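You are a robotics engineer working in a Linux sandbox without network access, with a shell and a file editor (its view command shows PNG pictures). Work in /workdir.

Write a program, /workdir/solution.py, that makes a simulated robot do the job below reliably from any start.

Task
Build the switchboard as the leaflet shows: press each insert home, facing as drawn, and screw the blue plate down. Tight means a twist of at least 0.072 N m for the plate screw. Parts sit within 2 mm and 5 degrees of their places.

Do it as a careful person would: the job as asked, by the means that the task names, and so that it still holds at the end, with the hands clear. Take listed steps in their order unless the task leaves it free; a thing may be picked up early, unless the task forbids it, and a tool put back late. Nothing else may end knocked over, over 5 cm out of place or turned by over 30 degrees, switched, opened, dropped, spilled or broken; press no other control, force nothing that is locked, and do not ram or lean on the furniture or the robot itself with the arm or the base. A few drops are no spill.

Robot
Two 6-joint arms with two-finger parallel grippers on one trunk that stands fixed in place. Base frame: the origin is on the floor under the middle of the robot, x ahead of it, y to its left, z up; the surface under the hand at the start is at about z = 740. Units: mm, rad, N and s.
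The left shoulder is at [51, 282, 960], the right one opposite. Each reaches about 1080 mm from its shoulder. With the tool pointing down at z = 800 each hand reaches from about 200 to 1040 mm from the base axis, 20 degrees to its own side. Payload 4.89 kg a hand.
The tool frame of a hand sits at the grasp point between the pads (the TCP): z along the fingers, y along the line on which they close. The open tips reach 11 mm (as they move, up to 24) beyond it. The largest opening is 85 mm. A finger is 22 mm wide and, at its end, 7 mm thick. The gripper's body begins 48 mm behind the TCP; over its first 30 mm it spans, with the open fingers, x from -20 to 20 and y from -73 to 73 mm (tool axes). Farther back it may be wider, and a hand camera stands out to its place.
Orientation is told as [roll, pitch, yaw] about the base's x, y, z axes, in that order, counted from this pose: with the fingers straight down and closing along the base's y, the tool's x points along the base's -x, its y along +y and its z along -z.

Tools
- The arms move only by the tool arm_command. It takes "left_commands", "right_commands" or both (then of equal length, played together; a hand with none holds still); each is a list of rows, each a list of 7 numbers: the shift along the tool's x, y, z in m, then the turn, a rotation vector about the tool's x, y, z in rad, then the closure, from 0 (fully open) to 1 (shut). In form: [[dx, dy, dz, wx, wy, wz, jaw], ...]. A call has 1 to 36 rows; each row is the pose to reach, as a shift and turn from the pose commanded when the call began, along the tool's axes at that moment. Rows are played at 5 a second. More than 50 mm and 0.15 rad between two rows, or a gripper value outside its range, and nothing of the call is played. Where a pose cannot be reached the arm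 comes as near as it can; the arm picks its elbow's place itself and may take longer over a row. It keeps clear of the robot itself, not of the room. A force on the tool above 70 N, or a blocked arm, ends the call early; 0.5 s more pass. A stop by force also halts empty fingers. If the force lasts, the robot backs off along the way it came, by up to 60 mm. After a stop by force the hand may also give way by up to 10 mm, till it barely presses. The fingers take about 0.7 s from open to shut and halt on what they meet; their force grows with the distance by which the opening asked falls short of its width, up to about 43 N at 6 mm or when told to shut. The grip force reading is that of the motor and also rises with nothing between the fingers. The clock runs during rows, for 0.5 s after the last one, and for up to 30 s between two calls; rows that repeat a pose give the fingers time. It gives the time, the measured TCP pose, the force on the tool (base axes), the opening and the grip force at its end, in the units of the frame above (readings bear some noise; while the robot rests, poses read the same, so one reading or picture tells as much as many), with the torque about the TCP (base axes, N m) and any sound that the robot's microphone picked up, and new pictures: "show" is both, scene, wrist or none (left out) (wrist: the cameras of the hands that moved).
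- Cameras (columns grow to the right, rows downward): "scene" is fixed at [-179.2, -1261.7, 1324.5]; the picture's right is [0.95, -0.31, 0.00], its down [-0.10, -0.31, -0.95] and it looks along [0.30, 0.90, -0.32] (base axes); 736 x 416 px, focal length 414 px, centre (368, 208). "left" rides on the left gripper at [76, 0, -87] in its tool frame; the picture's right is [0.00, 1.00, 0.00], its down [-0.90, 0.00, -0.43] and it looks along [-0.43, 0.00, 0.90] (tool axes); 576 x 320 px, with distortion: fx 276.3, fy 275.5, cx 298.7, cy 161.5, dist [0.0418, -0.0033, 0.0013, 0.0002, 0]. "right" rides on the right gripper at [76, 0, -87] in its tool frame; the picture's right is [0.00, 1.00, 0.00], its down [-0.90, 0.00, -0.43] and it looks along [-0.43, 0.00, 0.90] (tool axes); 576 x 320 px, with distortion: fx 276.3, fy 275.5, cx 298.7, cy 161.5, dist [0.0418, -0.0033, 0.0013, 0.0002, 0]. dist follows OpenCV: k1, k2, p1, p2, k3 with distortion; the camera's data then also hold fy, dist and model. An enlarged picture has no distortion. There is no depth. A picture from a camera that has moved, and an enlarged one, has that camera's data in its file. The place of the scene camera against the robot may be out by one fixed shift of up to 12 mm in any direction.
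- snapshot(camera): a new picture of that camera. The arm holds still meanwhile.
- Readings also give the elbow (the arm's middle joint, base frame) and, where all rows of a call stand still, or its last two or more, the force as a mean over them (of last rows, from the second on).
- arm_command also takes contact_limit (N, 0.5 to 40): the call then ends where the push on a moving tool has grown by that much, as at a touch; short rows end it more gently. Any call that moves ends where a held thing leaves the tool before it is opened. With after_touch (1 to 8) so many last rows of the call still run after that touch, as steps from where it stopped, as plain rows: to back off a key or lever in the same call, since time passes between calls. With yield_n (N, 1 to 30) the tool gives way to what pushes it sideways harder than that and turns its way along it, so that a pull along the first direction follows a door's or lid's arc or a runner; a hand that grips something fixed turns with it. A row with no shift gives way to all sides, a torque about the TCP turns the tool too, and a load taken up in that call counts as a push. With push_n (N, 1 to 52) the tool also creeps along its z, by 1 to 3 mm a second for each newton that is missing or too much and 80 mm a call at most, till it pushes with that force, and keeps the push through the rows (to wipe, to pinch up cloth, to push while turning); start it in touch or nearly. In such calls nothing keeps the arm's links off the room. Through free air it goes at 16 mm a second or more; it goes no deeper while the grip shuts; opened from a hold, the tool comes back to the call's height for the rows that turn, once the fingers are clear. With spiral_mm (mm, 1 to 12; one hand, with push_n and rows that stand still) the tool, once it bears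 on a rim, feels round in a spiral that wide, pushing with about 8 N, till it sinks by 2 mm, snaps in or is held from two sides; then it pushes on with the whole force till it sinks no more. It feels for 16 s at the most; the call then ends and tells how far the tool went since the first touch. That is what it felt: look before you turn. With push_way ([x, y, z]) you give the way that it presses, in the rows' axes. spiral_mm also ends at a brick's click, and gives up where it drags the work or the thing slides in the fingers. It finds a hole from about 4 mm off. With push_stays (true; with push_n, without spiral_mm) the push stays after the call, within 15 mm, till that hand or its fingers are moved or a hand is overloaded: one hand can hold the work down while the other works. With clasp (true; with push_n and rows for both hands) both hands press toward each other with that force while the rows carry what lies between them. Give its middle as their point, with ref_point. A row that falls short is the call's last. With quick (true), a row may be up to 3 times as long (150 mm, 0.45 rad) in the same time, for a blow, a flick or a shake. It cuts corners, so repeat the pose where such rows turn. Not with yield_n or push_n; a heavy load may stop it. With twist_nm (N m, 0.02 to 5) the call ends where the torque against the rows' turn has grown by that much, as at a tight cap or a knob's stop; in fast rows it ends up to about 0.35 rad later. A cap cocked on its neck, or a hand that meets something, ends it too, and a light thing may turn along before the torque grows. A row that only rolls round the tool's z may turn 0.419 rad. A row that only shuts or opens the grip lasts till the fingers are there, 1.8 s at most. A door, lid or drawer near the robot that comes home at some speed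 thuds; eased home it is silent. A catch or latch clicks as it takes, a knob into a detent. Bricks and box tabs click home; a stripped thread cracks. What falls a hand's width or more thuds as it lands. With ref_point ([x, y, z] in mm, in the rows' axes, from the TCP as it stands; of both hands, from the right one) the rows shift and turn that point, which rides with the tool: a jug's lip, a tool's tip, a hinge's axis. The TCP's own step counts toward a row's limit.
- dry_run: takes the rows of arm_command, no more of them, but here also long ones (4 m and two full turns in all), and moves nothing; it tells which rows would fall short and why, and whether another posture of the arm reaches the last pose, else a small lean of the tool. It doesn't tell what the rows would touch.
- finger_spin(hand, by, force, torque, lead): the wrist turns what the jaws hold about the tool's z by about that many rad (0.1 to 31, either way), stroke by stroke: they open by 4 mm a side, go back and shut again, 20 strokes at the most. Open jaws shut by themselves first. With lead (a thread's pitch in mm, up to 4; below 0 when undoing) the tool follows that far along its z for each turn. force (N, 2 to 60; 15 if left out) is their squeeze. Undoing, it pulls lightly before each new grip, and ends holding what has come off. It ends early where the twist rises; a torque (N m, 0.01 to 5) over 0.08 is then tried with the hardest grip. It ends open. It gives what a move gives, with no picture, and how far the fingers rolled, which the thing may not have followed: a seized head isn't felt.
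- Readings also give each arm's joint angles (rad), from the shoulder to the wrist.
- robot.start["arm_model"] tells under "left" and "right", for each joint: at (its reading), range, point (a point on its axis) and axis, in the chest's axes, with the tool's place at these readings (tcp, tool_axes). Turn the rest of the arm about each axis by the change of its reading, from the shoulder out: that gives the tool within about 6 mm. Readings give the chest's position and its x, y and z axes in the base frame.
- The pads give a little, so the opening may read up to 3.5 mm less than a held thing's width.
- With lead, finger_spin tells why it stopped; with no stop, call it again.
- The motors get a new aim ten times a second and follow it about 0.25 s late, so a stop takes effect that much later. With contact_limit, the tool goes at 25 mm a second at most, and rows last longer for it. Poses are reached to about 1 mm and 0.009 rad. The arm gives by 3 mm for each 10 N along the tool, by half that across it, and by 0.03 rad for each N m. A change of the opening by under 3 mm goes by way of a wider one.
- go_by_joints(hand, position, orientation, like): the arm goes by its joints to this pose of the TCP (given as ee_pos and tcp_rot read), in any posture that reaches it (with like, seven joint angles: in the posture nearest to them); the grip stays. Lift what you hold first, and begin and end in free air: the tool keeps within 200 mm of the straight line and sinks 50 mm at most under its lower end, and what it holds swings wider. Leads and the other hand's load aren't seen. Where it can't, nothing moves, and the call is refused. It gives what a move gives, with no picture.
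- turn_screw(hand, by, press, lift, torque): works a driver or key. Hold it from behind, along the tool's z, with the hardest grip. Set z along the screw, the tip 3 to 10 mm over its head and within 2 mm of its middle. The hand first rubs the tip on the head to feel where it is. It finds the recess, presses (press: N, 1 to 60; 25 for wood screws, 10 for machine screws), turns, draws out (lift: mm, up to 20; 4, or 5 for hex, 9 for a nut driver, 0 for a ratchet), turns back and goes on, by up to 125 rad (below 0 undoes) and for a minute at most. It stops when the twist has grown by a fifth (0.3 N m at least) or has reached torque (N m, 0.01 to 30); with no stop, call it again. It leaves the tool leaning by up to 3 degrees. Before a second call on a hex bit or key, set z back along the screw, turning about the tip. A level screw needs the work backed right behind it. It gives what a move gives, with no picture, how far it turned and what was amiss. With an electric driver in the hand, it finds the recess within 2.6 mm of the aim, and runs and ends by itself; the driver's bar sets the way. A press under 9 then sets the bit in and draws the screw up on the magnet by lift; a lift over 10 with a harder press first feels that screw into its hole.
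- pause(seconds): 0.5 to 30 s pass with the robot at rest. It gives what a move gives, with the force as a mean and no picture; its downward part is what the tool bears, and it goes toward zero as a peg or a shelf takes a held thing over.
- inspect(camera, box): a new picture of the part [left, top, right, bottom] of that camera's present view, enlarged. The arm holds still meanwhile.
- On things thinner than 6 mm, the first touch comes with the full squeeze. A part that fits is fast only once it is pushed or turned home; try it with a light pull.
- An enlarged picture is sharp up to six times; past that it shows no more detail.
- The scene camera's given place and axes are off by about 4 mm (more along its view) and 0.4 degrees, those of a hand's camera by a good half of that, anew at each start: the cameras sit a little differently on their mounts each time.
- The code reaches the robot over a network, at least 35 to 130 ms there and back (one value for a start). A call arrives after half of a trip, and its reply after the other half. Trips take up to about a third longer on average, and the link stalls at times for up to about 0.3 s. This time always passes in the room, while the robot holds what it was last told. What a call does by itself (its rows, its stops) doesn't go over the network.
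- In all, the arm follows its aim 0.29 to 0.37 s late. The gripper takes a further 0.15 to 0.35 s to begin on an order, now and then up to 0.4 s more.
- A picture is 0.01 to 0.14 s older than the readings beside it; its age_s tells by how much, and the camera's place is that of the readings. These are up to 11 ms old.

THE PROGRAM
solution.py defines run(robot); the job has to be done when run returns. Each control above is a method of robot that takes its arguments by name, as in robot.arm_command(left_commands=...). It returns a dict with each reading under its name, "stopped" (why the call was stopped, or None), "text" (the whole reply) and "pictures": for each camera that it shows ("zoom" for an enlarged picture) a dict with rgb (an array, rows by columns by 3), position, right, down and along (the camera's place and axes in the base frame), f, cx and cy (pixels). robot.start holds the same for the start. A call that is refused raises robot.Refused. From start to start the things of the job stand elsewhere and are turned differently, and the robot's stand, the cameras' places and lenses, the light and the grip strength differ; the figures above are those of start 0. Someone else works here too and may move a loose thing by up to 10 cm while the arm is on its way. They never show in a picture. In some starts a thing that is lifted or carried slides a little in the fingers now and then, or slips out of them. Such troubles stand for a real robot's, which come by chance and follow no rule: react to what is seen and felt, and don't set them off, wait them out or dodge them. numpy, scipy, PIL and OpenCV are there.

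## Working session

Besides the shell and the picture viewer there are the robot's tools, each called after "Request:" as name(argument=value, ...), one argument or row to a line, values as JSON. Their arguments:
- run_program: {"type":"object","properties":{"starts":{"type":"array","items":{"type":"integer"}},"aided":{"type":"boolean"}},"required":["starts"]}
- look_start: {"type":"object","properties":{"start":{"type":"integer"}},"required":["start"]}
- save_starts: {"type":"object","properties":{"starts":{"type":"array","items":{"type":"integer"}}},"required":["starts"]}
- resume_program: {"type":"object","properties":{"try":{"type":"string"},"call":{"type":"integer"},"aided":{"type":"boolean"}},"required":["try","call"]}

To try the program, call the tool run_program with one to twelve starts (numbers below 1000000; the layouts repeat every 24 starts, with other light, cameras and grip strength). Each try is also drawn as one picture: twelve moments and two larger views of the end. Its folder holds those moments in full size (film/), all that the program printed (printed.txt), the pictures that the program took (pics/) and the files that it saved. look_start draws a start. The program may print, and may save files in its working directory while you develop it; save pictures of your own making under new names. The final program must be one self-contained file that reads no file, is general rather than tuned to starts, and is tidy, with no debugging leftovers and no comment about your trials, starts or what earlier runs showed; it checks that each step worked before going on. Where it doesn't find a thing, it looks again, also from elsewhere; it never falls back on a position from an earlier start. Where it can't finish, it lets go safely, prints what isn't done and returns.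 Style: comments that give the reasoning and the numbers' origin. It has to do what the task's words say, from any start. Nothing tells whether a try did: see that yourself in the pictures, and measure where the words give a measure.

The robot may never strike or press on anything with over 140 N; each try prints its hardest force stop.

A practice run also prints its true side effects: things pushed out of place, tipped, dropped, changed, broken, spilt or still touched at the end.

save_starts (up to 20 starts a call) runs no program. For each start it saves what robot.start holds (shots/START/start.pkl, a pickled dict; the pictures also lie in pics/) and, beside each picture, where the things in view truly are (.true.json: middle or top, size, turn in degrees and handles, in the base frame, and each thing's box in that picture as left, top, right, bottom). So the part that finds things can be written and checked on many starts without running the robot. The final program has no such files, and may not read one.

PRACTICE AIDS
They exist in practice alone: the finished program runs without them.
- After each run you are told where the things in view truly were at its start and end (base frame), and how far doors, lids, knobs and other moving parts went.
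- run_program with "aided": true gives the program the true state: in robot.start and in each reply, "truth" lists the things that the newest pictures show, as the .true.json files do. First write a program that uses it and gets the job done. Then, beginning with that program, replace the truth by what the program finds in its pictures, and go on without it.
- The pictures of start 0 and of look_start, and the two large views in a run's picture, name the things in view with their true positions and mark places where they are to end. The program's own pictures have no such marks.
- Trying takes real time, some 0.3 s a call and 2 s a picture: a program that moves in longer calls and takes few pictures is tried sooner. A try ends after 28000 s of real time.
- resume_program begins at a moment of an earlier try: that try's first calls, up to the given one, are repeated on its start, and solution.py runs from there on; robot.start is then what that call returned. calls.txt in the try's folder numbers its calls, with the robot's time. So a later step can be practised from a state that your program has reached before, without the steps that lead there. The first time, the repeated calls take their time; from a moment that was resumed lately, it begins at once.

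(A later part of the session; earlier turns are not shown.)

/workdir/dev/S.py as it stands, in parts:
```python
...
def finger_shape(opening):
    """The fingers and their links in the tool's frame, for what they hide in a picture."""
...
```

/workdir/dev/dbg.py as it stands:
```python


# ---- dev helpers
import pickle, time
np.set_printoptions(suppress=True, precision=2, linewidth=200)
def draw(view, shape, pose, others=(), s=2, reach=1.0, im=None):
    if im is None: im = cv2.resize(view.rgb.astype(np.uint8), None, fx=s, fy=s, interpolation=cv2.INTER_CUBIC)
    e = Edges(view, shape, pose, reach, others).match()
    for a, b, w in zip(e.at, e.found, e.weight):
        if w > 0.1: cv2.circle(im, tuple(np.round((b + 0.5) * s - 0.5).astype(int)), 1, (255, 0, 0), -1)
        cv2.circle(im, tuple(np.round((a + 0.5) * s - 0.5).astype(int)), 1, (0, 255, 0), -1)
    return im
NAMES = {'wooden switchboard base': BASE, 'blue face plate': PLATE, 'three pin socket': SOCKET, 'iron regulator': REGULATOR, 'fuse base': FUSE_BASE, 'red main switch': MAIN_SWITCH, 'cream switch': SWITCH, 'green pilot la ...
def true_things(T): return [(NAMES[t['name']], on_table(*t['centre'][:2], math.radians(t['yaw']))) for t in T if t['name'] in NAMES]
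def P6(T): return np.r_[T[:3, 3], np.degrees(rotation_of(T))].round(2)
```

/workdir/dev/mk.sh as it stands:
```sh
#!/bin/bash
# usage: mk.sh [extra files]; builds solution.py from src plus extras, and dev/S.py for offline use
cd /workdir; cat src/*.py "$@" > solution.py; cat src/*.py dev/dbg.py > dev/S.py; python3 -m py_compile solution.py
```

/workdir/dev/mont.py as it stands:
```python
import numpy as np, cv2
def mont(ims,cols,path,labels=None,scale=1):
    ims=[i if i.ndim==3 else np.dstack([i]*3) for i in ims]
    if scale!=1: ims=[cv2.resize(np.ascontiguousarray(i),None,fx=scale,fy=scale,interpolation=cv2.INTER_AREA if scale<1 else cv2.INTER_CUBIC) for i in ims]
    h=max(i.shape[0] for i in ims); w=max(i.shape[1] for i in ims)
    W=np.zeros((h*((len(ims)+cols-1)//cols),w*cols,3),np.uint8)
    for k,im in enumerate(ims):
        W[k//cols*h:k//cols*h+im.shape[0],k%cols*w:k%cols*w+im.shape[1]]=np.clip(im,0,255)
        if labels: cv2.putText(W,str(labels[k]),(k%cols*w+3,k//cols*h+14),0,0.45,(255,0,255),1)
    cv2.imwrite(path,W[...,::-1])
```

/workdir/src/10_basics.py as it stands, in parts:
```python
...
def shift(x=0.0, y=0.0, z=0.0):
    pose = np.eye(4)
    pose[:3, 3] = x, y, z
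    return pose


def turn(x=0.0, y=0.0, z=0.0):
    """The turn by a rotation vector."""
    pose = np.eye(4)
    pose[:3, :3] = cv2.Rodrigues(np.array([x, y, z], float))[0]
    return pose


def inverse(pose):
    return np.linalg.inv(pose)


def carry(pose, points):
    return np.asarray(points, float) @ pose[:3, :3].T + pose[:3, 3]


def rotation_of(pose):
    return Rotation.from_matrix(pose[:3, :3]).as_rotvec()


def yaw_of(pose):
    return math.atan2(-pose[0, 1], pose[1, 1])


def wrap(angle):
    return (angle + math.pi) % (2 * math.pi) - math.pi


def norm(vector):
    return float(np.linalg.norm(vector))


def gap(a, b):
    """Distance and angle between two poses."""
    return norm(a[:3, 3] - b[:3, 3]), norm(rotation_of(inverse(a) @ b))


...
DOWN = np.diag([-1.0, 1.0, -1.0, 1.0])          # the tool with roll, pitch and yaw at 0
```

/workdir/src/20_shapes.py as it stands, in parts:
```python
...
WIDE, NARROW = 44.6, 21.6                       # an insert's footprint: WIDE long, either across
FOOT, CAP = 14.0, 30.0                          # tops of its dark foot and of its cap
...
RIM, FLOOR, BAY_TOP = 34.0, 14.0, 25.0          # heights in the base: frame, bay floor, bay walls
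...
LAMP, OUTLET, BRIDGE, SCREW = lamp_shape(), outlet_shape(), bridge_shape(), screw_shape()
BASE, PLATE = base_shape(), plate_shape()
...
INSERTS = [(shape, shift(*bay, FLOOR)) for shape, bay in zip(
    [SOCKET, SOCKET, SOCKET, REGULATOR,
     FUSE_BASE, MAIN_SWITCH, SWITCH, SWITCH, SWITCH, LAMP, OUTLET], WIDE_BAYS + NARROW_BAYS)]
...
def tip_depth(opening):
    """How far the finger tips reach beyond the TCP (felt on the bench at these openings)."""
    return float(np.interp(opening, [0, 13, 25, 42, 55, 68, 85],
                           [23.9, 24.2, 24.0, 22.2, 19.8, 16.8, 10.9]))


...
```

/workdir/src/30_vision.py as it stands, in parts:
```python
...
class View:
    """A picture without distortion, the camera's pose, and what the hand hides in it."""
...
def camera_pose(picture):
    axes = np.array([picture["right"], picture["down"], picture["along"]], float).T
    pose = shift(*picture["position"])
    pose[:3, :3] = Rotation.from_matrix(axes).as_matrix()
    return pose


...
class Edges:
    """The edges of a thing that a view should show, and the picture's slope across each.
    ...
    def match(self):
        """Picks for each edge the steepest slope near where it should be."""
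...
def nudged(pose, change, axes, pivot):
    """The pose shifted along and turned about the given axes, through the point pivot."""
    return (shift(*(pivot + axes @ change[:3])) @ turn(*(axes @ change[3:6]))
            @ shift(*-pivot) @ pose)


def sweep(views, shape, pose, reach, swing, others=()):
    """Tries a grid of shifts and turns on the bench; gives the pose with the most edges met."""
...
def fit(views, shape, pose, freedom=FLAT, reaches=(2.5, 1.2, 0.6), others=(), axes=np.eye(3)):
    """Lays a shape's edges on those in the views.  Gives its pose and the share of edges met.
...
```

View /workdir/v/a.png

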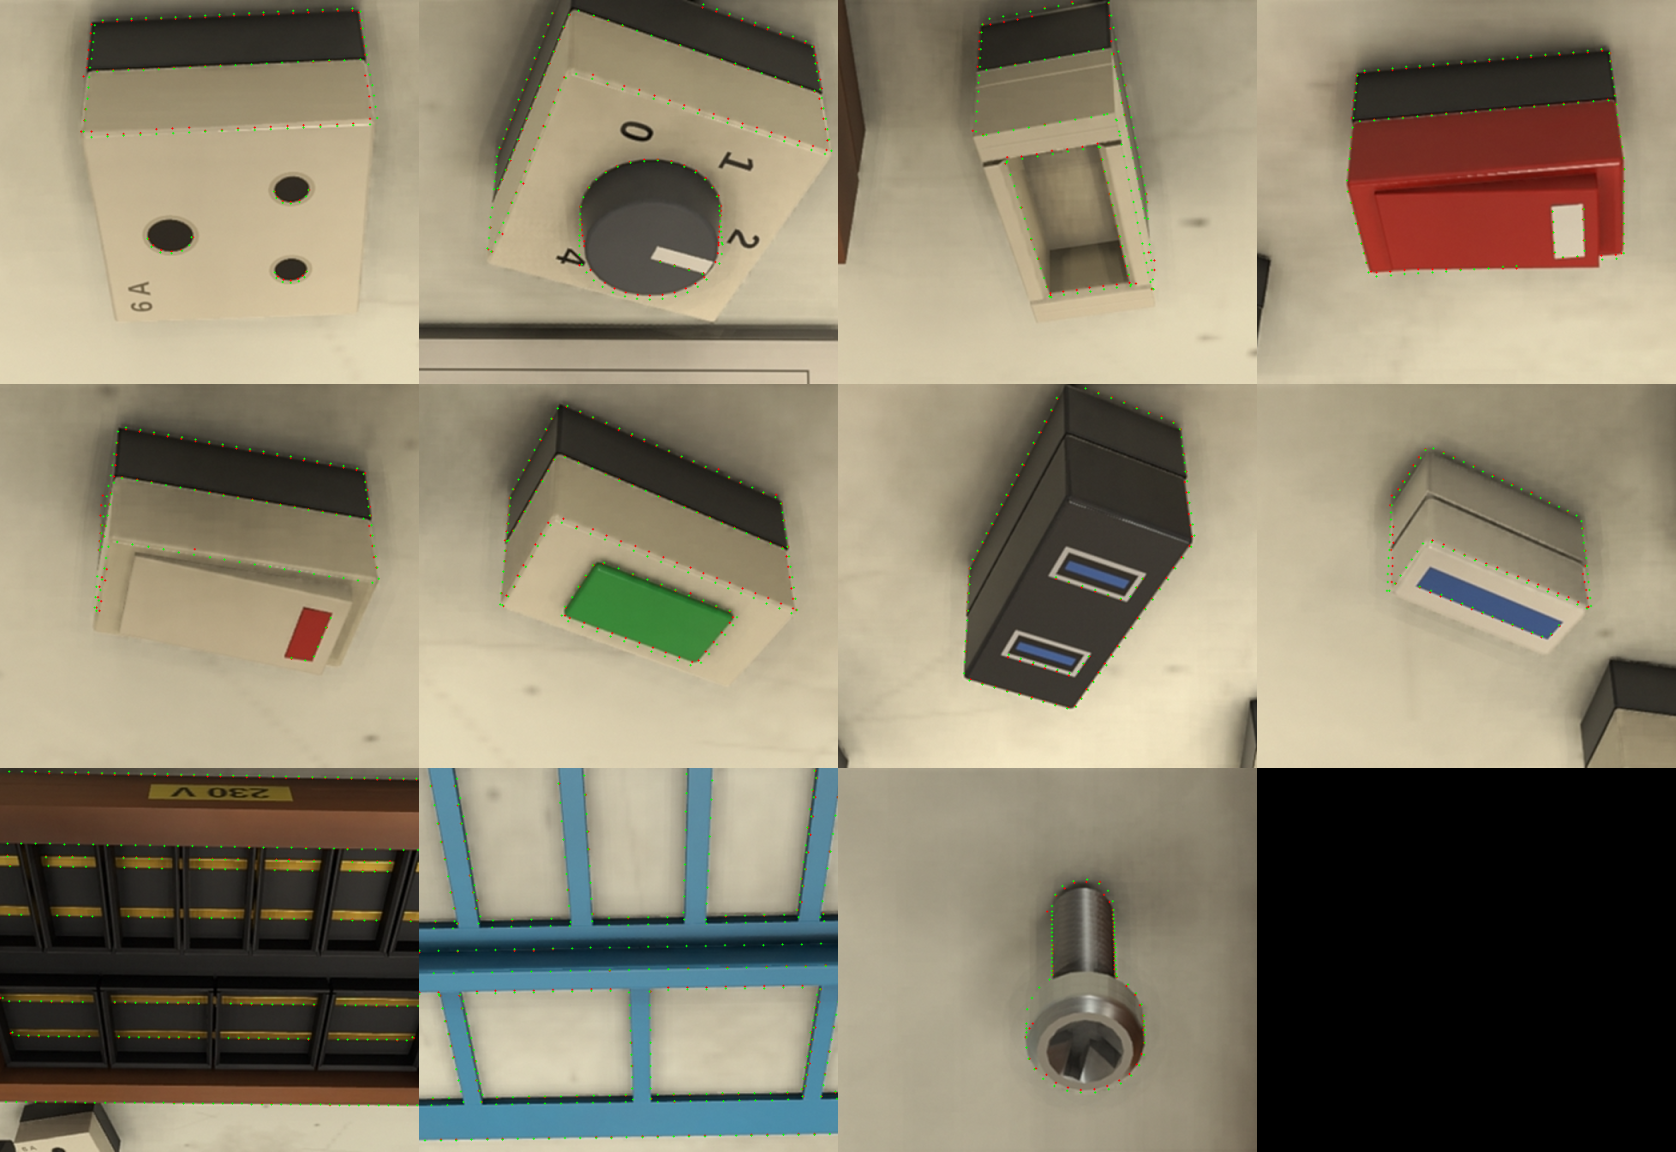

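```bash
cd /workdir; cat > src/40_arm.py <<'EOF'


# -------------------------------------------------------------------------------------- arms

class Trouble(Exception):
    """A step did not work out; the text says what was seen or felt."""


def tool_pose(point, yaw, lean=(0.0, 0.0), beyond=0.0):
    """The tool's pose with the spot `beyond` mm past its TCP on point.

    lean is the way that the fingers point off straight down; its length is the angle.
    """
    return (shift(*point) @ turn(lean[1], -lean[0], 0) @ turn(z=yaw) @ DOWN @ shift(z=-beyond))


def lean_of(pose):
    level = pose[:2, 2]
    return level * math.atan2(norm(level), -pose[2, 2]) / max(norm(level), 1e-9)


def heading(angle):
    return np.array([math.cos(angle), math.sin(angle)])


class Arm:
    """One arm with its gripper and camera."""

    STRIDE, SWING = 45.0, 0.14                  # of a row; the robot takes 50 mm and 0.15 rad

    def __init__(self, robot, side):
        self.robot, self.side = robot, side
        self.sign = 1 if side == "left" else -1
        model = robot.start["arm_model"][side]
        point, axis = np.array(model["point"]), np.array(model["axis"])
        self.foot = point[0] + robot.start["chest position"]
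        # Lengths from the robot's own model: upper arm and forearm, the wrist's sideways
        # offset, its short link, and the way from its middle to the TCP.
        links = [point[3] - point[1], point[4] - point[3]]
        self.span = sum(norm(link - axis[1] * (link @ axis[1])) for link in links)
        self.offset = (point[6] - point[0]) @ axis[1]
        self.link = abs((point[6] - point[4]) @ axis[5])
        self.hand = abs((model["tcp"] - point[5]) @ axis[6])
        self.roll_limit = model["range"][6][1]
        self.jaw = 0.0
        self.read(robot.start)
        picture = robot.start["pictures"][side]
        self.lens = picture["f"], np.array([picture["cx"], picture["cy"]])
        self.frame = np.array(picture["rgb"].shape[1::-1])
        self.mount = inverse(self.pose) @ camera_pose(picture)      # the camera's stated place
        self.fix = np.eye(4)                    # from there to its true place, see calibrate

    def read(self, reply):
        self.reply = reply
        self.pose = shift(*reply[self.side + "_ee_pos"])
        self.pose[:3, :3] = (Rotation.from_euler("xyz", reply[self.side + "_tcp_rot"]).as_matrix()
                             @ DOWN[:3, :3])
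        self.opening = reply[self.side + "_gripper_width"]
        self.force = np.array(reply[self.side + "_ft_force"])
        self.torque = np.array(reply[self.side + "_ft_torque"])
        return reply

    # ---- reach

    def posture(self, pose):
        """For a pose of the tool: the length the arm has to spare, its bearing, its wrist's roll."""
        wrist = carry(pose, [0, 0, -self.hand]) - self.foot
        sideways = np.clip(self.offset / max(norm(wrist[:2]), 1.0), -1, 1)
        bearing = math.atan2(wrist[1], wrist[0]) - math.asin(sideways)
        link = np.cross(pose[:3, 2], [-math.sin(bearing), math.cos(bearing), 0])
        link /= max(norm(link), 1e-9)
        end = wrist - self.link * link
        spare = self.span - math.hypot(end[:2] @ heading(bearing), end[2])
        return spare, bearing, math.atan2(-link @ pose[:3, 1], -link @ pose[:3, 0])

    def reaches(self, pose, spare=6.0):
        """With under 6 mm to spare the elbow is within 0.25 rad of straight."""
        left, _, roll = self.posture(pose)
        return left > spare and abs(roll) < self.roll_limit - 0.04

    def angles(self, pose):
        """Yaw and lean of a pose; the yaw is counted the way that the wrist can go."""
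        lean = lean_of(pose)
        yaw = yaw_of(turn(-lean[1], lean[0], 0) @ pose)
        _, bearing, roll = self.posture(pose)
        return bearing + roll + wrap(yaw - bearing - roll), lean

    # ---- moves

    def play(self, poses, **options):
        """Plays poses as rows.  They count from where the tool is, so misses do not add up."""
        back = inverse(self.pose)
        rows = [[*map(float, (back @ pose)[:3, 3] / 1000), *map(float, rotation_of(back @ pose)),
                 self.jaw] for pose in poses]
        return self.read(self.robot.arm_command(**{self.side + "_commands": rows}, **options))

    def path(self, start, goal, stride=STRIDE):
        (yaw0, lean0), (yaw1, lean1) = self.angles(start), self.angles(goal)
        count = max(1, math.ceil(max(gap(start, goal)[0] / stride,
                                     (abs(yaw1 - yaw0) + norm(lean1 - lean0)) / self.SWING)))
        return [tool_pose(start[:3, 3] + k * (goal - start)[:3, 3], yaw0 + k * (yaw1 - yaw0),
                          lean0 + k * (lean1 - lean0)) for k in np.arange(1, count + 1) / count]

    def move(self, *goals, stride=STRIDE, rest=1):
        """Goes through the goals in straight lines, then rests for some rows."""
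        poses = [pose for a, b in zip((self.pose, *goals), goals)
                 for pose in self.path(a, b, stride)] + [goals[-1]] * rest
        while poses:
            # A call turns by less than half a turn, where a rotation vector would flip over.
            count = 1
            while count < min(36, len(poses)) and gap(self.pose, poses[count])[1] < 2.6:
                count += 1
            if gap(self.pose, poses[0])[0] > 49 or gap(self.pose, poses[0])[1] > 0.149:
                poses = self.path(self.pose, poses[0]) + poses[1:]
                continue
            stopped = self.play(poses[:count])["stopped"]
            if stopped or gap(self.pose, poses[count - 1])[0] > 15:
                raise Trouble(f"the {self.side} arm stopped short ({stopped})")
            poses = poses[count:]

    def settle(self, goal, within=0.25):
        """A move misses by up to 1 mm; small further moves take that out."""
        for _ in range(4):
            distance, angle = gap(self.pose, goal)
            if distance < within and angle < within / 60:
                break
            self.move(goal, stride=10.0)

    def set_opening(self, opening):
        """Takes effect with the next move.  The opening is 85 mm times (1 - closure)."""
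        self.jaw = float(np.clip(1 - opening / 85, 0, 1))

    def grip(self, opening):
        self.set_opening(opening)
        return self.play([self.pose] * 3)

    def feel(self, way, force, step=1.0):
        """Moves by `way` in short rows till the push has grown by force.  Tells if it has."""
        poses = self.path(self.pose, shift(*way) @ self.pose, max(step, norm(way) / 35.5))
        return self.play(poses, contact_limit=force)["stopped"] is not None

    # ---- camera

    def aim(self, point, bearing, slant, distance, above=0.15):
        """The tool's pose that has the camera see point from that distance, along a line with
        that bearing and slant from straight down, `above` rad over the picture's middle, where
        the fingers are not in the way."""
        own_slant = math.acos(self.mount[2, 2])
        line = np.append(math.sin(slant) * heading(bearing), -math.cos(slant))
        pose = tool_pose(point - distance * line, bearing,
                         (slant + above - own_slant) * heading(bearing))
        return pose @ shift(*-self.mount[:3, 3])

    def look(self, points=None, margin=6.0):
        """An enlarged picture that holds the points, or the whole view; it has no distortion."""
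        box = [0, 0, *self.frame]
        if points is not None:
            local = carry(inverse(self.pose @ self.mount @ self.fix), points)
            pixels = self.lens[1] + self.lens[0] * local[:, :2] / np.maximum(local[:, 2:], 20)
            edge = margin * self.lens[0] / local[:, 2].mean()
            low = np.clip(pixels.min(0) - edge, 0, self.frame - 20)
            high = np.clip(pixels.max(0) + edge, low + 20, self.frame)
            box = [*low, *high]
        reply = self.robot.inspect(camera=self.side, box=[int(value) for value in box])
        picture = reply["pictures"]["zoom"]
        view = View(picture, camera_pose(picture) @ inverse(self.mount), self.opening)
        view.camera = view.stated @ self.fix
        return view


def corners(shape, pose):
    half = shape.size / 2
    return carry(pose, list(itertools.product((-half[0], half[0]), (-half[1], half[1]),
                                              (0, shape.size[2]))))


def calibrate(arm, views, shape, pose):
    """Finds the true place of the camera on its hand from views of one thing from all round.

    Gives the thing's pose and the share of edges met.
    """
    # The task gives the mount's error as about 2.5 mm and 0.004 rad, more along the view.
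    freedom = np.array([20, 20, 3, 1e-4, 1e-4, 0.2, 4, 4, 8, 0.005, 0.005, 0.005, 0.3])
    change = np.zeros(len(freedom))
    guesses = [sweep([view], shape, pose, 12, 0.05) for view in views]

    def unpack(change):
        change = change * freedom
        arm.fix = shift(*change[6:9]) @ turn(*change[9:12])
        for view in views:
            view.camera = view.stated @ arm.fix
        return nudged(pose, change, np.eye(3), pose[:3, 3])

    def misses(change):
        moved = unpack(change)
        return np.append(np.concatenate([edge.weight * (edge.misses(moved) - change[12] * 0.3)
                                         for edge in edges]), 0.5 * change)

    for reach in 4.0, 2.0, 1.0:
        edges = [Edges(view, shape, guess, reach).match() for view, guess in zip(views, guesses)]
        result = least_squares(misses, change, loss="soft_l1", f_scale=0.3, max_nfev=25)
        change = result.x
        guesses = [unpack(change)] * len(views)
    weight = np.concatenate([edge.weight for edge in edges])
    return guesses[0], float(np.mean((abs(result.fun[:len(weight)]) < 1) & (weight > 0.1)))
EOF
cat > dev/x1.py <<'EOF'

LOG=[]
def keep(name,view,**k):
    LOG.append((name,dict(rgb=view.rgb.astype(np.uint8),f=view.f,centre=view.centre,stated=view.stated,camera=view.camera,tool=view.tool,**k)))
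    pickle.dump(LOG,open('log.pkl','wb'))
def brief(a,tag):
    extra=[l for l in a.reply['text'].split('\n') if not l.startswith(('left_','right_','chest','t:','right joints','left joints'))]
    print(tag,a.pose[:3,3],'F',a.force,'T',a.torque,'w',a.opening,a.reply[a.side+'_finger_force'],extra)
def cal(a,base):
    views=[];c=carry(base,[0,0,RIM]); b0=a.posture(tool_pose(c,0))[1]
    for az,sl,d in ((0,0.1,260),(0,0.55,240),(1.5,0.35,300),(2.7,0.3,250),(-1.5,0.35,300)):
        p=a.aim(c,b0+az,sl,d)
        if a.reaches(p): a.move(p,rest=3); views.append(a.look(corners(BASE,base),15))
    base,m=calibrate(a,views,BASE,base); print('cal',a.side,P6(a.fix),P6(base),m,len(views)); return base
def pick(a,sh,p,yaw,depth,width=WIDE):
    top=carry(p,[0,0,sh.size[2] if sh in(BRIDGE,SCREW) else CAP])
    a.set_opening(85)
    a.move(shift(z=max(0,860-a.pose[2,3]))@a.pose,tool_pose(top+[0,0,70],yaw),rest=3)
    v=a.look(corners(sh,p),10); keep('pre',v,shape=sh.name)
    p=sweep([v],sh,p,5,0.1); p,m=fit([v],sh,p,(30,30,1,1e-4,1e-4,1)); print('part',sh.name,P6(p),m)
    top=carry(p,[0,0,sh.size[2] if sh in(BRIDGE,SCREW) else CAP])
    if sh is not SCREW: yaw=yaw+wrap(2*(yaw_of(p)-yaw))/2
    g=tool_pose(top-[0,0,depth],yaw,beyond=tip_depth(width))
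    a.set_opening(width+10); a.move(shift(z=15)@g); a.move(g,stride=8); a.settle(g); brief(a,'at part'); print(gap(a.pose,g))
    a.grip(0); brief(a,'gripped')
    held=inverse(a.pose)@p; print('held',P6(held@DOWN))
    v=a.look(corners(sh,p),4); q,m=fit([v],sh,p,(3,3,0.3,1e-4,1e-4,0.3),(1.5,0.8,0.4)); keep('grip',v,shape=sh.name,pose=q)
    held=inverse(v.tool)@q; print('held seen',P6(held@DOWN),m)
    a.move(shift(z=80)@a.pose,rest=3); brief(a,'lifted')
    v=a.look(corners(sh,a.pose@held),4); q,m=fit([v],sh,v.tool@held,(3,3,3,0.1,0.1,0.1),(1.5,0.8,0.4)); keep('lift',v,shape=sh.name,pose=q)
    print('held lifted',P6(inverse(v.tool)@q@DOWN),m)
    return held
EOF
cat > dev/x2.py <<'EOF'
def run(robot):
    T=true_things(robot.start['truth'])
    L,R=Arm(robot,'left'),Arm(robot,'right')
    print(L.span,L.offset,L.link,L.hand,L.posture(L.pose),R.posture(R.pose))
    R.move(tool_pose([450,-560,1050],0))
    base=cal(L,T[0][1]); a=L
    for (sh,p),(_,seat),off in ((T[2],INSERTS[0],(0,0)),(T[7],INSERTS[5],(0.8,0)),(T[6],INSERTS[4],(0,1.2)),(T[10],INSERTS[6],(-1.6,0))):
        yaw=wrap(2*yaw_of(p))/2
        held=pick(a,sh,p,yaw,8.5)
        goal=base@seat@shift(*off)@inverse(held)
        a.move(shift(z=80)@goal,rest=3); v=a.look(); b,m=fit([v],BASE,base,(30,30,1,1e-4,1e-4,1),others=[(sh,v.tool@held)]); keep('over',v); print('base',P6(b),m)
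        goal=b@seat@shift(*off)@inverse(held)
        a.move(shift(z=16)@goal,stride=20); a.settle(shift(z=16)@goal); keep('hover',a.look())
        for i in range(22):
            a.play([shift(z=-1)@a.pose]*2); brief(a,'down %s'%(a.pose[:3,3]-goal[:3,3]))
            if a.force[2]>30: break
        keep('in',a.look())
        a.move(shift(z=a.force[2]*0.3)@a.pose); brief(a,'eased')
        a.grip(WIDE+6); brief(a,'open'); a.move(shift(z=80)@a.pose,rest=3)
        v=a.look(corners(sh,b@seat),10); q,m=fit([v],sh,b@seat,(3,3,3,1e-3,1e-3,0.1),others=[(BASE,b)]); print('seated',P6(inverse(b@seat)@q),m); keep('done',v)
EOF
dev/mk.sh dev/dbg.py dev/x1.py dev/x2.py
```

```text
(no output)
```

Request:
run_program(
  starts=[1],
  aided=true,
)

```text
start 1: the program ran to its end; ended at 238 s after 199 calls; force stops 0; side effects: none; picture: runs/007_start1/film.png
truly, at the start (base frame, mm): wooden switchboard base middle [592.0, -133.0, 757.0], turned -91.0 degrees; blue face plate middle [543.0, -389.0, 746.0], turned 1.0 degrees; three pin socket middle [682.0, 158.0, 755.0], turned -177.0 degrees; three pin socket middle [609.0, 305.0, 755.0], turned -45.0 degrees; three pin socket middle [722.0, -217.0, 755.0], turned 103.0 degrees; iron regulator middle [799.0, 10.0, 759.0], turned -22.0 degrees; fuse base middle [664.0, 26.0, 755.0], turned -78.0 degrees; red main switch middle [550.0, 158.0, 757.0], turned 6.0 degrees; cream switch middle [909.0, 206.0, 757.0], turned -12.0 degrees; cream switch middle [841.0, 208.0, 757.0], turned 100.0 degrees; cream switch middle [575.0, 221.0, 757.0], turned -94.0 degrees; green pilot lamp middle [695.0, 230.0, 756.0], turned 152.0 degrees; black charging outlet middle [605.0, 93.0, 755.0], turned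 -114.0 degrees; white fuse bridge middle [855.0, 160.0, 752.0], turned 150.0 degrees; plate screw middle [598.0, -277.0, 750.0], turned -112.0 degrees; plate screw middle [512.0, 82.0, 750.0], turned -143.0 degrees
truly, at the end (base frame, mm): wooden switchboard base middle [591.0, -135.0, 757.0], turned -90.0 degrees; blue face plate middle [543.0, -389.0, 746.0], turned 1.0 degrees; three pin socket middle [625.0, -57.0, 769.0], turned -90.0 degrees; three pin socket middle [609.0, 305.0, 755.0], turned -45.0 degrees; three pin socket middle [722.0, -217.0, 755.0], turned 103.0 degrees; iron regulator middle [799.0, 10.0, 759.0], turned -22.0 degrees; fuse base middle [600.0, 19.0, 755.0], turned -78.0 degrees; red main switch middle [557.0, -77.0, 771.0], turned -90.0 degrees; cream switch middle [909.0, 206.0, 757.0], turned -12.0 degrees; cream switch middle [841.0, 208.0, 757.0], turned 100.0 degrees; cream switch middle [557.0, -106.0, 771.0], turned -90.0 degrees; green pilot lamp middle [695.0, 230.0, 756.0], turned 152.0 degrees; black charging outlet middle [605.0, 93.0, 755.0], turned -114.0 degrees; white fuse bridge middle [855.0, 160.0, 752.0], turned 150.0 degrees; plate screw middle [598.0, -277.0, 750.0], turned -112.0 degrees; plate screw middle [435.0, -219.0, 750.0], turned 25.0 degrees
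8] 0.8652173913043478
down [ 0.27  0.66 15.61] [ 556.7 -106.5  812.5] F [-0.6 -0.7  0.1] T [ 0.   -0.02 -0.02] w 45.3 21.4 []
down [ 0.07  0.66 14.41] [ 556.5 -106.5  811.3] F [-0.5  0.1 -0.5] T [-0.01  0.01  0.03] w 45.3 21.7 []
down [ 0.27  0.46 13.61] [ 556.7 -106.7  810.5] F [ 0.  -0.3  0.1] T [-0.01 -0.02  0.04] w 45.3 21.4 []
down [ 0.27  0.56 12.71] [ 556.7 -106.6  809.6] F [0.3 0.  0.7] T [ 0.    0.   -0.03] w 45.3 22.2 []
down [ 0.27  0.56 11.31] [ 556.7 -106.6  808.2] F [-0.3 -0.2  0.4] T [0. 0. 0.] w 45.3 21.6 []
down [ 0.37  0.56 10.81] [ 556.8 -106.6  807.7] F [ 1.   1.3 -0.1] T [ 0.01  0.   -0.01] w 45.3 21.9 []
down [0.07 0.46 9.71] [ 556.5 -106.7  806.6] F [ 0.8 -0.5 -0.7] T [-0.04 -0.02 -0.04] w 45.3 21.8 []
down [0.17 0.26 9.41] [ 556.6 -106.9  806.3] F [ 0.2 -0.3  2.1] T [ 0.   -0.05 -0.01] w 45.3 22.0 []
down [0.57 0.06 9.21] [ 557.  -107.1  806.1] F [ 0.9 -0.1  4.6] T [0.01 0.07 0.01] w 45.3 21.5 []
down [ 0.27 -0.04  6.81] [ 556.7 -107.2  803.7] F [ 3.  -1.   0.9] T [-0.06 -0.1  -0.03] w 45.3 21.9 []
down [ 0.47 -0.04  5.61] [ 556.9 -107.2  802.5] F [ 0.2 -0.3  0.1] T [-0.03 -0.07  0.  ] w 45.3 21.9 []
down [ 0.77 -0.04  4.51] [ 557.2 -107.2  801.4] F [-1.2 -0.7 -0.4] T [-0.02 -0.03  0.01] w 45.3 22.1 []
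down [ 0.67 -0.04  3.41] [ 557.1 -107.2  800.3] F [0.  0.3 0. ] T [0.01 0.   0.  ] w 45.3 22.1 []
down [0.47 0.26 3.11] [ 556.9 -106.9  800. ] F [ 3.3 -1.9  0.3] T [-0.13 -0.07 -0.07] w 45.3 22.1 []
down [ 0.67 -0.04  2.41] [ 557.1 -107.2  799.3] F [0.4 0.3 3. ] T [-0.03 -0.02 -0.02] w 45.3 21.1 []
down [0.77 0.06 2.31] [ 557.2 -107.1  799.2] F [-0.8 -1.4  4. ] T [-0.07  0.03 -0.05] w 45.3 21.2 []
down [0.77 0.06 1.61] [ 557.2 -107.1  798.5] F [-0.7  0.4  5.1] T [ 0.   -0.06 -0.04] w 45.3 21.7 ['heard: snap']
down [0.77 0.06 1.61] [ 557.2 -107.1  798.5] F [-1.4  0.6  5.8] T [ 0.04 -0.07 -0.03] w 45.3 21.8 []
down [0.77 0.06 1.61] [ 557.2 -107.1  798.5] F [-1.8  2.6  9.1] T [ 0.1  -0.02 -0.03] w 45.3 22.0 []
down [0.77 0.06 1.51] [ 557.2 -107.1  798.4] F [-2.   1.1 10.8] T [ 0.09  0.02 -0.04] w 45.3 21.4 []
down [ 0.77 -0.04  1.51] [ 557.2 -107.2  798.4] F [-2.9  2.1 12.7] T [ 0.11  0.03 -0.06] w 45.3 21.7 []
down [ 0.87 -0.04  1.51] [ 557.3 -107.2  798.4] F [-2.8  3.2 14.6] T [ 0.11  0.02 -0.06] w 45.3 22.1 []
eased [ 557.3 -107.2  798.4] F [-1.5  1.1  6.4] T [ 0.04 -0.03 -0.07] w 45.3 21.5 []
open [ 557.2 -107.2  798.4] F [ 0.2 -0.9  0.2] T [0.   0.   0.01] w 51.1 0.1 []
seated [-0.47 -0.37  0.53  0.    0.03  0.21] 0.956140350877193
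```

```bash
cd /workdir; grep -v "^down" runs/007_start1/printed.txt | cut -c1-170 | head -44; grep "^down" runs/007_start1/printed.txt | sed 's/\[ *[0-9.]* *-[0-9.]* *[0-9.]*\] F/F/; s/T \[[^]]*\]//' | sed -n '6,22p;28,44p' | cut -c1-100; python3 -c "
import pickle,sys; sys.path.insert(0,'dev')
from mont import *
L=pickle.load(open('runs/007_start1/log.pkl','rb'))
L=[l for l in L if l[0]!='lift']
mont([r['rgb'] for n,r in L[:18]],6,'v/a.png',[n for n,r in L],scale=0.5)
"
```

```text
816.968079994246 -133.99133999999998 100.00983000000004 242.11085999999997 (194.65264544439947, -0.09006500341093812, 0.09006500341093812) (301.0031464820912, 0.196519954
cal left [-3.52  3.82  7.45  0.02  0.18 -0.02] [ 592.4  -133.34  739.94   -0.      0.    -90.46] 0.9842767295597484 5
part socket [ 682.73  158.3   740.05    0.     -0.   -177.06] 0.8833333333333333
at part [683.1 158.2 783.7] F [-0.1  0.3  0. ] T [-0.03  0.01 -0.01] w 54.7 0.0 []
(0.5774154930999905, 0.005992400458157028)
gripped [683.1 158.2 783.8] F [-0.2  0.1 -0.6] T [0.   0.01 0.02] w 44.7 21.7 []
held [  0.5    0.24  43.75   0.27   0.27 179.76]
held seen [  0.1   -0.26  43.63   0.25   0.33 179.84] 0.6923076923076923
lifted [683.  158.3 863.3] F [-0.5 -1.  -0.5] T [ 0.03 -0.01 -0.01] w 44.7 22.0 []
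held lifted [   0.16   -0.78   42.69    1.4     1.13 -179.77] 0.8320610687022901
base [ 592.69 -133.81  740.25   -0.      0.    -90.51] 0.9119170984455959
eased [627.5 -55.9 797.8] F [-0.8  2.9  6.4] T [0.1  0.   0.02] w 44.7 21.7 []
open [627.5 -55.9 797.8] F [0.8 1.  0.2] T [-0.02  0.02  0.03] w 51.3 0.1 []
seated [ 0.79 -0.16 -0.42  0.    0.01 -0.15] 0.9375
part main switch [550.08 157.38 740.31  -0.    -0.     6.03] 0.9444444444444444
at part [549.8 157.5 782.9] F [-0.4 -0.2  0.5] T [ 0.02 -0.02 -0.02] w 55.0 0.0 []
(0.6975928387297677, 0.0028334578499799494)
gripped [549.8 157.5 783. ] F [0.5 0.3 0.2] T [ 0.   -0.03 -0.02] w 44.9 21.5 []
held [-0.18 -0.06 42.69 -0.11  0.11 -0.01]
held seen [-0.29 -0.91 42.26 -0.05  0.12  0.02] 0.8446601941747572
lifted [551.4 157.5 862.8] F [ 1.   0.2 -0.8] T [-0.02  0.02  0.01] w 44.9 21.7 []
held lifted [-0.07 -0.98 41.33  0.02 -0.94  0.03] 0.8155339805825242
base [ 592.41 -134.76  739.91    0.      0.    -90.67] 0.8847457627118644
eased [560.4 -77.1 796.6] F [-1.1  1.   5.4] T [ 0.05  0.09 -0.01] w 44.9 22.1 []
open [560.4 -77.1 796.6] F [ 0.4 -0.2  0.3] T [-0.01 -0.02 -0.01] w 51.3 0.1 []
seated [ 1.3   1.11  0.85  0.   -0.01  0.02] 0.9791666666666666
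part fuse base [664.41  24.85 737.24  -0.    -0.   -78.  ] 0.7532467532467533
at part [664.4  25.  780.3] F [ 0.9  0.6 -0.2] T [-0.02  0.    0.04] w 55.2 0.0 []
(0.22131513705587863, 0.003311303404005176)
gripped [664.4  25.  780.3] F [0.3 0.  0.1] T [ 0.02 -0.02  0.02] w 0.1 17.8 []
held [-0.23 -0.11 43.05  0.11 -0.11 -0.1 ]
held seen [ 0.63 -0.69 43.09  0.16 -0.13 -0.11] 0.0
lifted [664.7  24.  860.4] F [ 0.5 -0.6 -0.2] T [ 0.02 -0.02 -0.03] w 0.1 17.0 []
held lifted [-1.36  1.48 41.13 -5.4   1.63  8.63] 0.11494252873563218
base [ 593.56 -132.58  740.18   -0.      0.    -90.73] 0.5041322314049587
eased [562.2 -46.8 790.5] F [-0.7 -0.9 -0.6] T [-0.04  0.01 -0.01] w 0.1 17.4 []
open [562.5 -46.8 790.6] F [ 1.7 -0.2  0.6] T [-0.01 -0.04  0.  ] w 50.3 0.0 []
seated [-0.48 -0.11  0.9  -0.   -0.    0.86] 0.4166666666666667
part cream switch [574.36 220.16 741.56   0.    -0.   -94.09] 0.8888888888888888
at part [574.3 219.7 783.9] F [-0.6 -0.4 -0.9] T [-0.02 -0.02  0.01] w 54.7 0.0 []
(0.9911354619231826, 0.005322205970207395)
gripped [574.3 219.7 784. ] F [-0.1  0.4  1. ] T [0.   0.   0.01] w 45.3 21.8 []
held [  -0.46    0.14   42.44   -0.     -0.36 -179.8 ]
held seen [  -1.73   -0.74   42.95    0.03   -0.39 -179.82] 0.7545454545454545
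down [ 0.74 -0.06 10.02] F [ 0.   0.8 -0.7]  w 44.7 22.4 []
down [ 0.74 -0.06  9.82] F [ 0.1 -0.1 -0.1]  w 44.7 22.1 []
down [ 0.64 -0.06  9.02] F [0.5 0.3 0.2]  w 44.7 21.9 []
down [0.24 0.64 8.72] F [-0.9  1.1  1.5]  w 44.7 22.1 []
down [0.04 0.84 8.02] F [-0.9  2.   4.4]  w 44.7 22.0 []
down [0.24 0.84 7.92] F [-1.1  3.9  4.5]  w 44.7 22.1 []
down [0.44 1.04 7.72] F [-2.2  4.5  6.1]  w 44.7 21.5 []
down [0.34 1.34 7.52] F [0.3 5.2 7.7]  w 44.7 21.8 []
down [0.34 1.04 1.62] F [-0.1  3.  -0.9]  w 44.7 21.4 []
down [0.34 0.74 1.72] F [-0.1  2.9  0.3]  w 44.7 22.2 []
down [0.34 0.24 0.92] F [-0.5  2.8  0.6]  w 44.7 21.8 []
down [-0.06  0.34  0.72] F [1.3 0.5 3.2]  w 44.7 22.1 []
down [0.14 0.24 0.72] F [-0.7  3.1  3.9]  w 44.7 21.7 []
down [ 0.54  0.34 -0.08] F [0.6 2.7 4.5]  w 44.7 21.8 ['heard: snap']
down [ 0.54  0.24 -0.08] F [-0.6  4.8  6.5]  w 44.7 21.9 []
down [ 0.54  0.24 -0.08] F [-2.2  2.9 10.5]  w 44.7 21.7 []
down [ 0.54  0.24 -0.08] F [-2.4  2.5  9.7]  w 44.7 22.2 []
down [ 0.57 -0.8  10.13] F [0.2 0.5 1.8]  w 44.9 22.0 []
down [ 0.67 -0.6   9.93] F [0.1 0.9 3. ]  w 44.9 21.9 []
down [ 0.67 -0.3   9.53] F [-0.7  1.6  4.3]  w 44.9 21.6 []
down [ 0.37 -0.1   9.23] F [-1.4  2.2  7.5]  w 44.9 22.0 []
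down [0.27 0.   9.13] F [-1.7  1.5  9.4]  w 44.9 22.6 []
down [0.17 0.1  8.93] F [-2.3  3.3  9.2]  w 44.9 21.7 []
down [-0.03  0.2   8.83] [560.  -76.6 805. ] F [-2.9  2.9 11.4]  w 44.9 21.3 []
down [-0.03  0.2   8.63] F [-2.8  6.1 13.7]  w 44.9 22.1 []
down [-0.23  0.3   8.43] F [-3.6  5.5 16.2]  w 44.9 22.1 []
down [-0.23  0.4   8.23] F [-5.8  7.4 18.8]  w 44.9 21.6 []
down [ 0.37 -0.3   0.43] F [-2.1  3.2  4. ]  w 44.9 21.6 ['heard: snap']
down [ 0.27 -0.3   0.43] F [-1.   1.7  6.4]  w 44.9 22.1 []
down [ 0.37 -0.3   0.43] F [-1.4  1.8  6.6]  w 44.9 21.8 []
down [ 0.37 -0.3   0.43] F [-1.9  2.9  9.2]  w 44.9 22.4 []
down [ 0.37 -0.3   0.43] F [-2.1  2.4 12. ]  w 44.9 21.8 []
down [ 0.37 -0.3   0.43] F [-3.2  2.6 14.2]  w 44.9 22.1 []
down [ 0.37 -0.3   0.43] F [-2.8  3.6 14.3]  w 44.9 21.6 []
```

View /workdir/v/a.png

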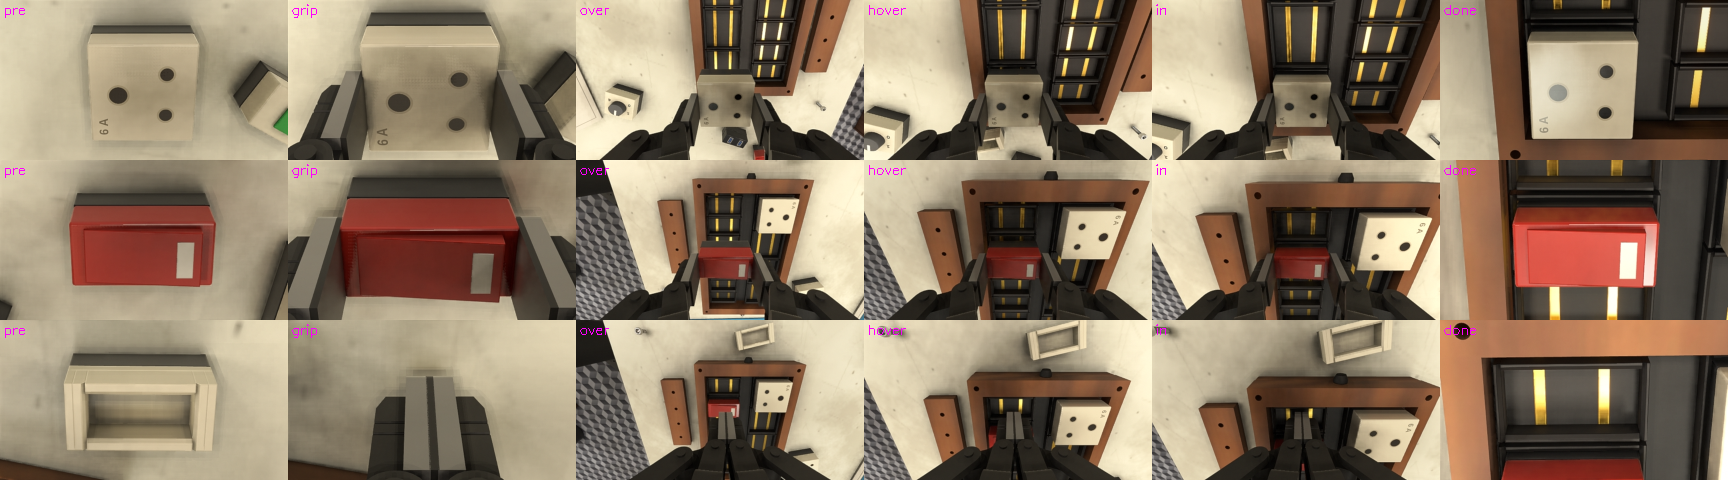

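```bash
cd /workdir; cat >> dev/dbg.py <<'EOF'
def load_view(d, opening=None):
    v = View.__new__(View); v.rgb = d['rgb'].astype(np.float32); v.height, v.width = v.rgb.shape[:2]
    v.f, v.centre, v.stated, v.camera, v.tool = d['f'], d['centre'], d['stated'], d['camera'], d['tool']
    w = d.get('opening', 85) if opening is None else opening
    v.blinds = [(finger_shape(w), v.tool)] if v.tool is not None else []
    return v
EOF
cat > dev/x3.py <<'EOF'
def run(robot):
    L,R=Arm(robot,'left'),Arm(robot,'right')
    a=R; g=tool_pose([750,-250,850],1.5); a.move(g,rest=4)
    f=open('out.txt','w')
    for ax in range(3):
        p0=a.pose.copy(); o=[]
        for k in range(24):
            d=np.zeros(3); d[ax]=0.15 if k<12 else -0.15
            a.play([shift(*d)@a.pose]*2); o.append((a.pose-p0)[:3,3])
        print('axis',ax,'\n',np.array(o).T,file=f)
    rng=np.random.default_rng(0)
    for gain in (1,0.6):
      for k in range(4):
        g2=shift(*rng.uniform(-20,20,3))@g; a.move(g2,rest=2); o=[]
        for i in range(7):
            o.append('%s|%.0f'%((a.pose-g2)[:3,3].round(1),1000*gap(a.pose,g2)[1]))
            e=inverse(a.pose)@g2
            a.play([a.pose@shift(*(gain*e[:3,3]))@turn(*(gain*rotation_of(e)))]*2)
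        print(gain,' '.join(o),file=f)
    f.close()
EOF
dev/mk.sh dev/dbg.py dev/x1.py dev/x3.py; cat > dev/t2.py <<'EOF'
import sys,json; sys.path.insert(0,'dev')
from S import *; from mont import *
L=pickle.load(open('runs/007_start1/log.pkl','rb'))
base=shift(592.5,-133.8,740)@turn(z=math.radians(-90.5))
for k,(sh,seat) in enumerate([INSERTS[0],INSERTS[5],INSERTS[4],INSERTS[6]]):
    if k==2: continue
    D={n:d for n,d in L[7*k:7*k+7]}
    held=inverse(D['grip']['tool'])@D['grip']['pose']
    for n in ('grip','lift','over','hover','in'):
        v=load_view(D[n],44.8)
        ax=v.tool[:3,:3]
        q,m=fit([v],sh,v.tool@held,(3,3,0.01,1e-4,1e-4,1e-4),(1.5,0.8,0.4),axes=ax,others=[(BASE,base)])
        q2,m=fit([v],sh,v.tool@held,(3,3,3,1e-4,1e-4,1e-4),(1.5,0.8,0.4),axes=ax,others=[(BASE,base)])
        s='%s %s held %s %s'%(sh.name,n,P6(inverse(v.tool)@q)[:3],P6(inverse(v.tool)@q2)[:3])
        if n in('over','hover','in'):
            b,m=fit([v],BASE,base,(3,3,3,1e-4,1e-4,1),others=[(sh,q)]); s+=' base %s rel %s'%(P6(b)[[0,1,2,5]],P6(inverse(b@seat)@q))
        print(s)
EOF
python3 dev/t2.py
```

```text
socket grip held [ 0.1  -0.28 43.63] [ 0.06 -0.29 43.72]
socket lift held [ 0.07 -0.24 43.63] [ 0.05 -0.24 43.69]
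socket over held [ 0.4  -0.68 43.63] [ 0.33 -0.66 43.78] base [ 592.69 -133.82  740.27  -90.51] rel [ 0.85 -1.71 79.14 -0.14 -0.06  0.13]
socket hover held [ 0.32 -0.78 43.63] [ 0.22 -0.61 43.97] base [ 592.53 -133.74  740.11  -90.53] rel [ 1.36 -0.78 16.14 -0.27 -0.02 -0.37]
socket in held [ 0.45 -0.77 43.63] [ 0.44 -0.77 43.65] base [ 592.52 -134.92  740.09  -90.72] rel [-0.2  -0.08 -0.22 -0.01  0.06 -0.02]
main switch grip held [-0.29 -1.   42.26] [-0.03 -1.07 41.78]
main switch lift held [-0.29 -1.03 42.26] [-0.05 -1.08 41.78]
main switch over held [-0.14 -0.97 42.26] [-0.03 -0.99 42.04] base [ 592.41 -134.76  739.91  -90.67] rel [ 0.33 -0.89 80.17  0.18 -0.22  0.34]
main switch hover held [-0.1  -0.97 42.26] [-0.29 -0.92 42.55] base [ 592.65 -135.12  740.27  -90.65] rel [ 1.22  1.37 15.23 -0.33 -0.14 -0.12]
main switch in held [ 0.01 -1.01 42.26] [ 0.02 -1.01 42.24] base [ 593.82 -136.16  739.93  -90.68] rel [-0.02 -0.16 -0.05 -0.18  0.09 -0.03]
cream switch grip held [-1.73 -0.74 42.95] [-1.85 -0.74 43.22]
cream switch lift held [-1.69 -0.67 42.95] [-1.55 -0.65 42.68]
cream switch over held [-1.31 -0.93 42.95] [-1.99 -0.93 44.08] base [ 591.36 -135.99  739.94  -89.97] rel [-2.91 -0.46 76.79 -0.17  0.15 -0.7 ]
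cream switch hover held [-1.23 -0.98 42.95] [-2.14 -0.93 44.34] base [ 591.39 -135.9   740.2   -89.98] rel [-0.37 -0.61 16.31 -0.25 -0.23  0.24]
cream switch in held [-1.24 -0.98 42.95] [-2.05 -0.91 44.17] base [ 591.22 -133.8   740.29  -90.03] rel [ 2.35  0.14  1.04 -0.1  -0.15  0.17]
```

Request:
run_program(
  starts=[1],
)

```text
start 1: the program ran to its end; ended at 151 s after 137 calls; force stops 0; side effects: none; picture: runs/008_start1/film.png
truly, at the start (base frame, mm): wooden switchboard base middle [592.0, -133.0, 757.0], turned -91.0 degrees; blue face plate middle [543.0, -389.0, 746.0], turned 1.0 degrees; three pin socket middle [682.0, 158.0, 755.0], turned -177.0 degrees; three pin socket middle [609.0, 305.0, 755.0], turned -45.0 degrees; three pin socket middle [722.0, -217.0, 755.0], turned 103.0 degrees; iron regulator middle [799.0, 10.0, 759.0], turned -22.0 degrees; fuse base middle [664.0, 26.0, 755.0], turned -78.0 degrees; red main switch middle [550.0, 158.0, 757.0], turned 6.0 degrees; cream switch middle [909.0, 206.0, 757.0], turned -12.0 degrees; cream switch middle [841.0, 208.0, 757.0], turned 100.0 degrees; cream switch middle [575.0, 221.0, 757.0], turned -94.0 degrees; green pilot lamp middle [695.0, 230.0, 756.0], turned 152.0 degrees; black charging outlet middle [605.0, 93.0, 755.0], turned -114.0 degrees; white fuse bridge middle [855.0, 160.0, 752.0], turned 150.0 degrees; plate screw middle [598.0, -277.0, 750.0], turned -112.0 degrees; plate screw middle [512.0, 82.0, 750.0], turned -143.0 degrees
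truly, at the end (base frame, mm): wooden switchboard base middle [592.0, -133.0, 757.0], turned -91.0 degrees; blue face plate middle [543.0, -389.0, 746.0], turned 1.0 degrees; three pin socket middle [682.0, 158.0, 755.0], turned -177.0 degrees; three pin socket middle [609.0, 305.0, 755.0], turned -45.0 degrees; three pin socket middle [722.0, -217.0, 755.0], turned 103.0 degrees; iron regulator middle [799.0, 10.0, 759.0], turned -22.0 degrees; fuse base middle [664.0, 26.0, 755.0], turned -78.0 degrees; red main switch middle [550.0, 158.0, 757.0], turned 6.0 degrees; cream switch middle [909.0, 206.0, 757.0], turned -12.0 degrees; cream switch middle [841.0, 208.0, 757.0], turned 100.0 degrees; cream switch middle [575.0, 221.0, 757.0], turned -94.0 degrees; green pilot lamp middle [695.0, 230.0, 756.0], turned 152.0 degrees; black charging outlet middle [605.0, 93.0, 755.0], turned -114.0 degrees; white fuse bridge middle [855.0, 160.0, 752.0], turned 150.0 degrees; plate screw middle [598.0, -277.0, 750.0], turned -112.0 degrees; leaflet middle [956.0, -155.0, 873.0], turned -91.0 degrees
```

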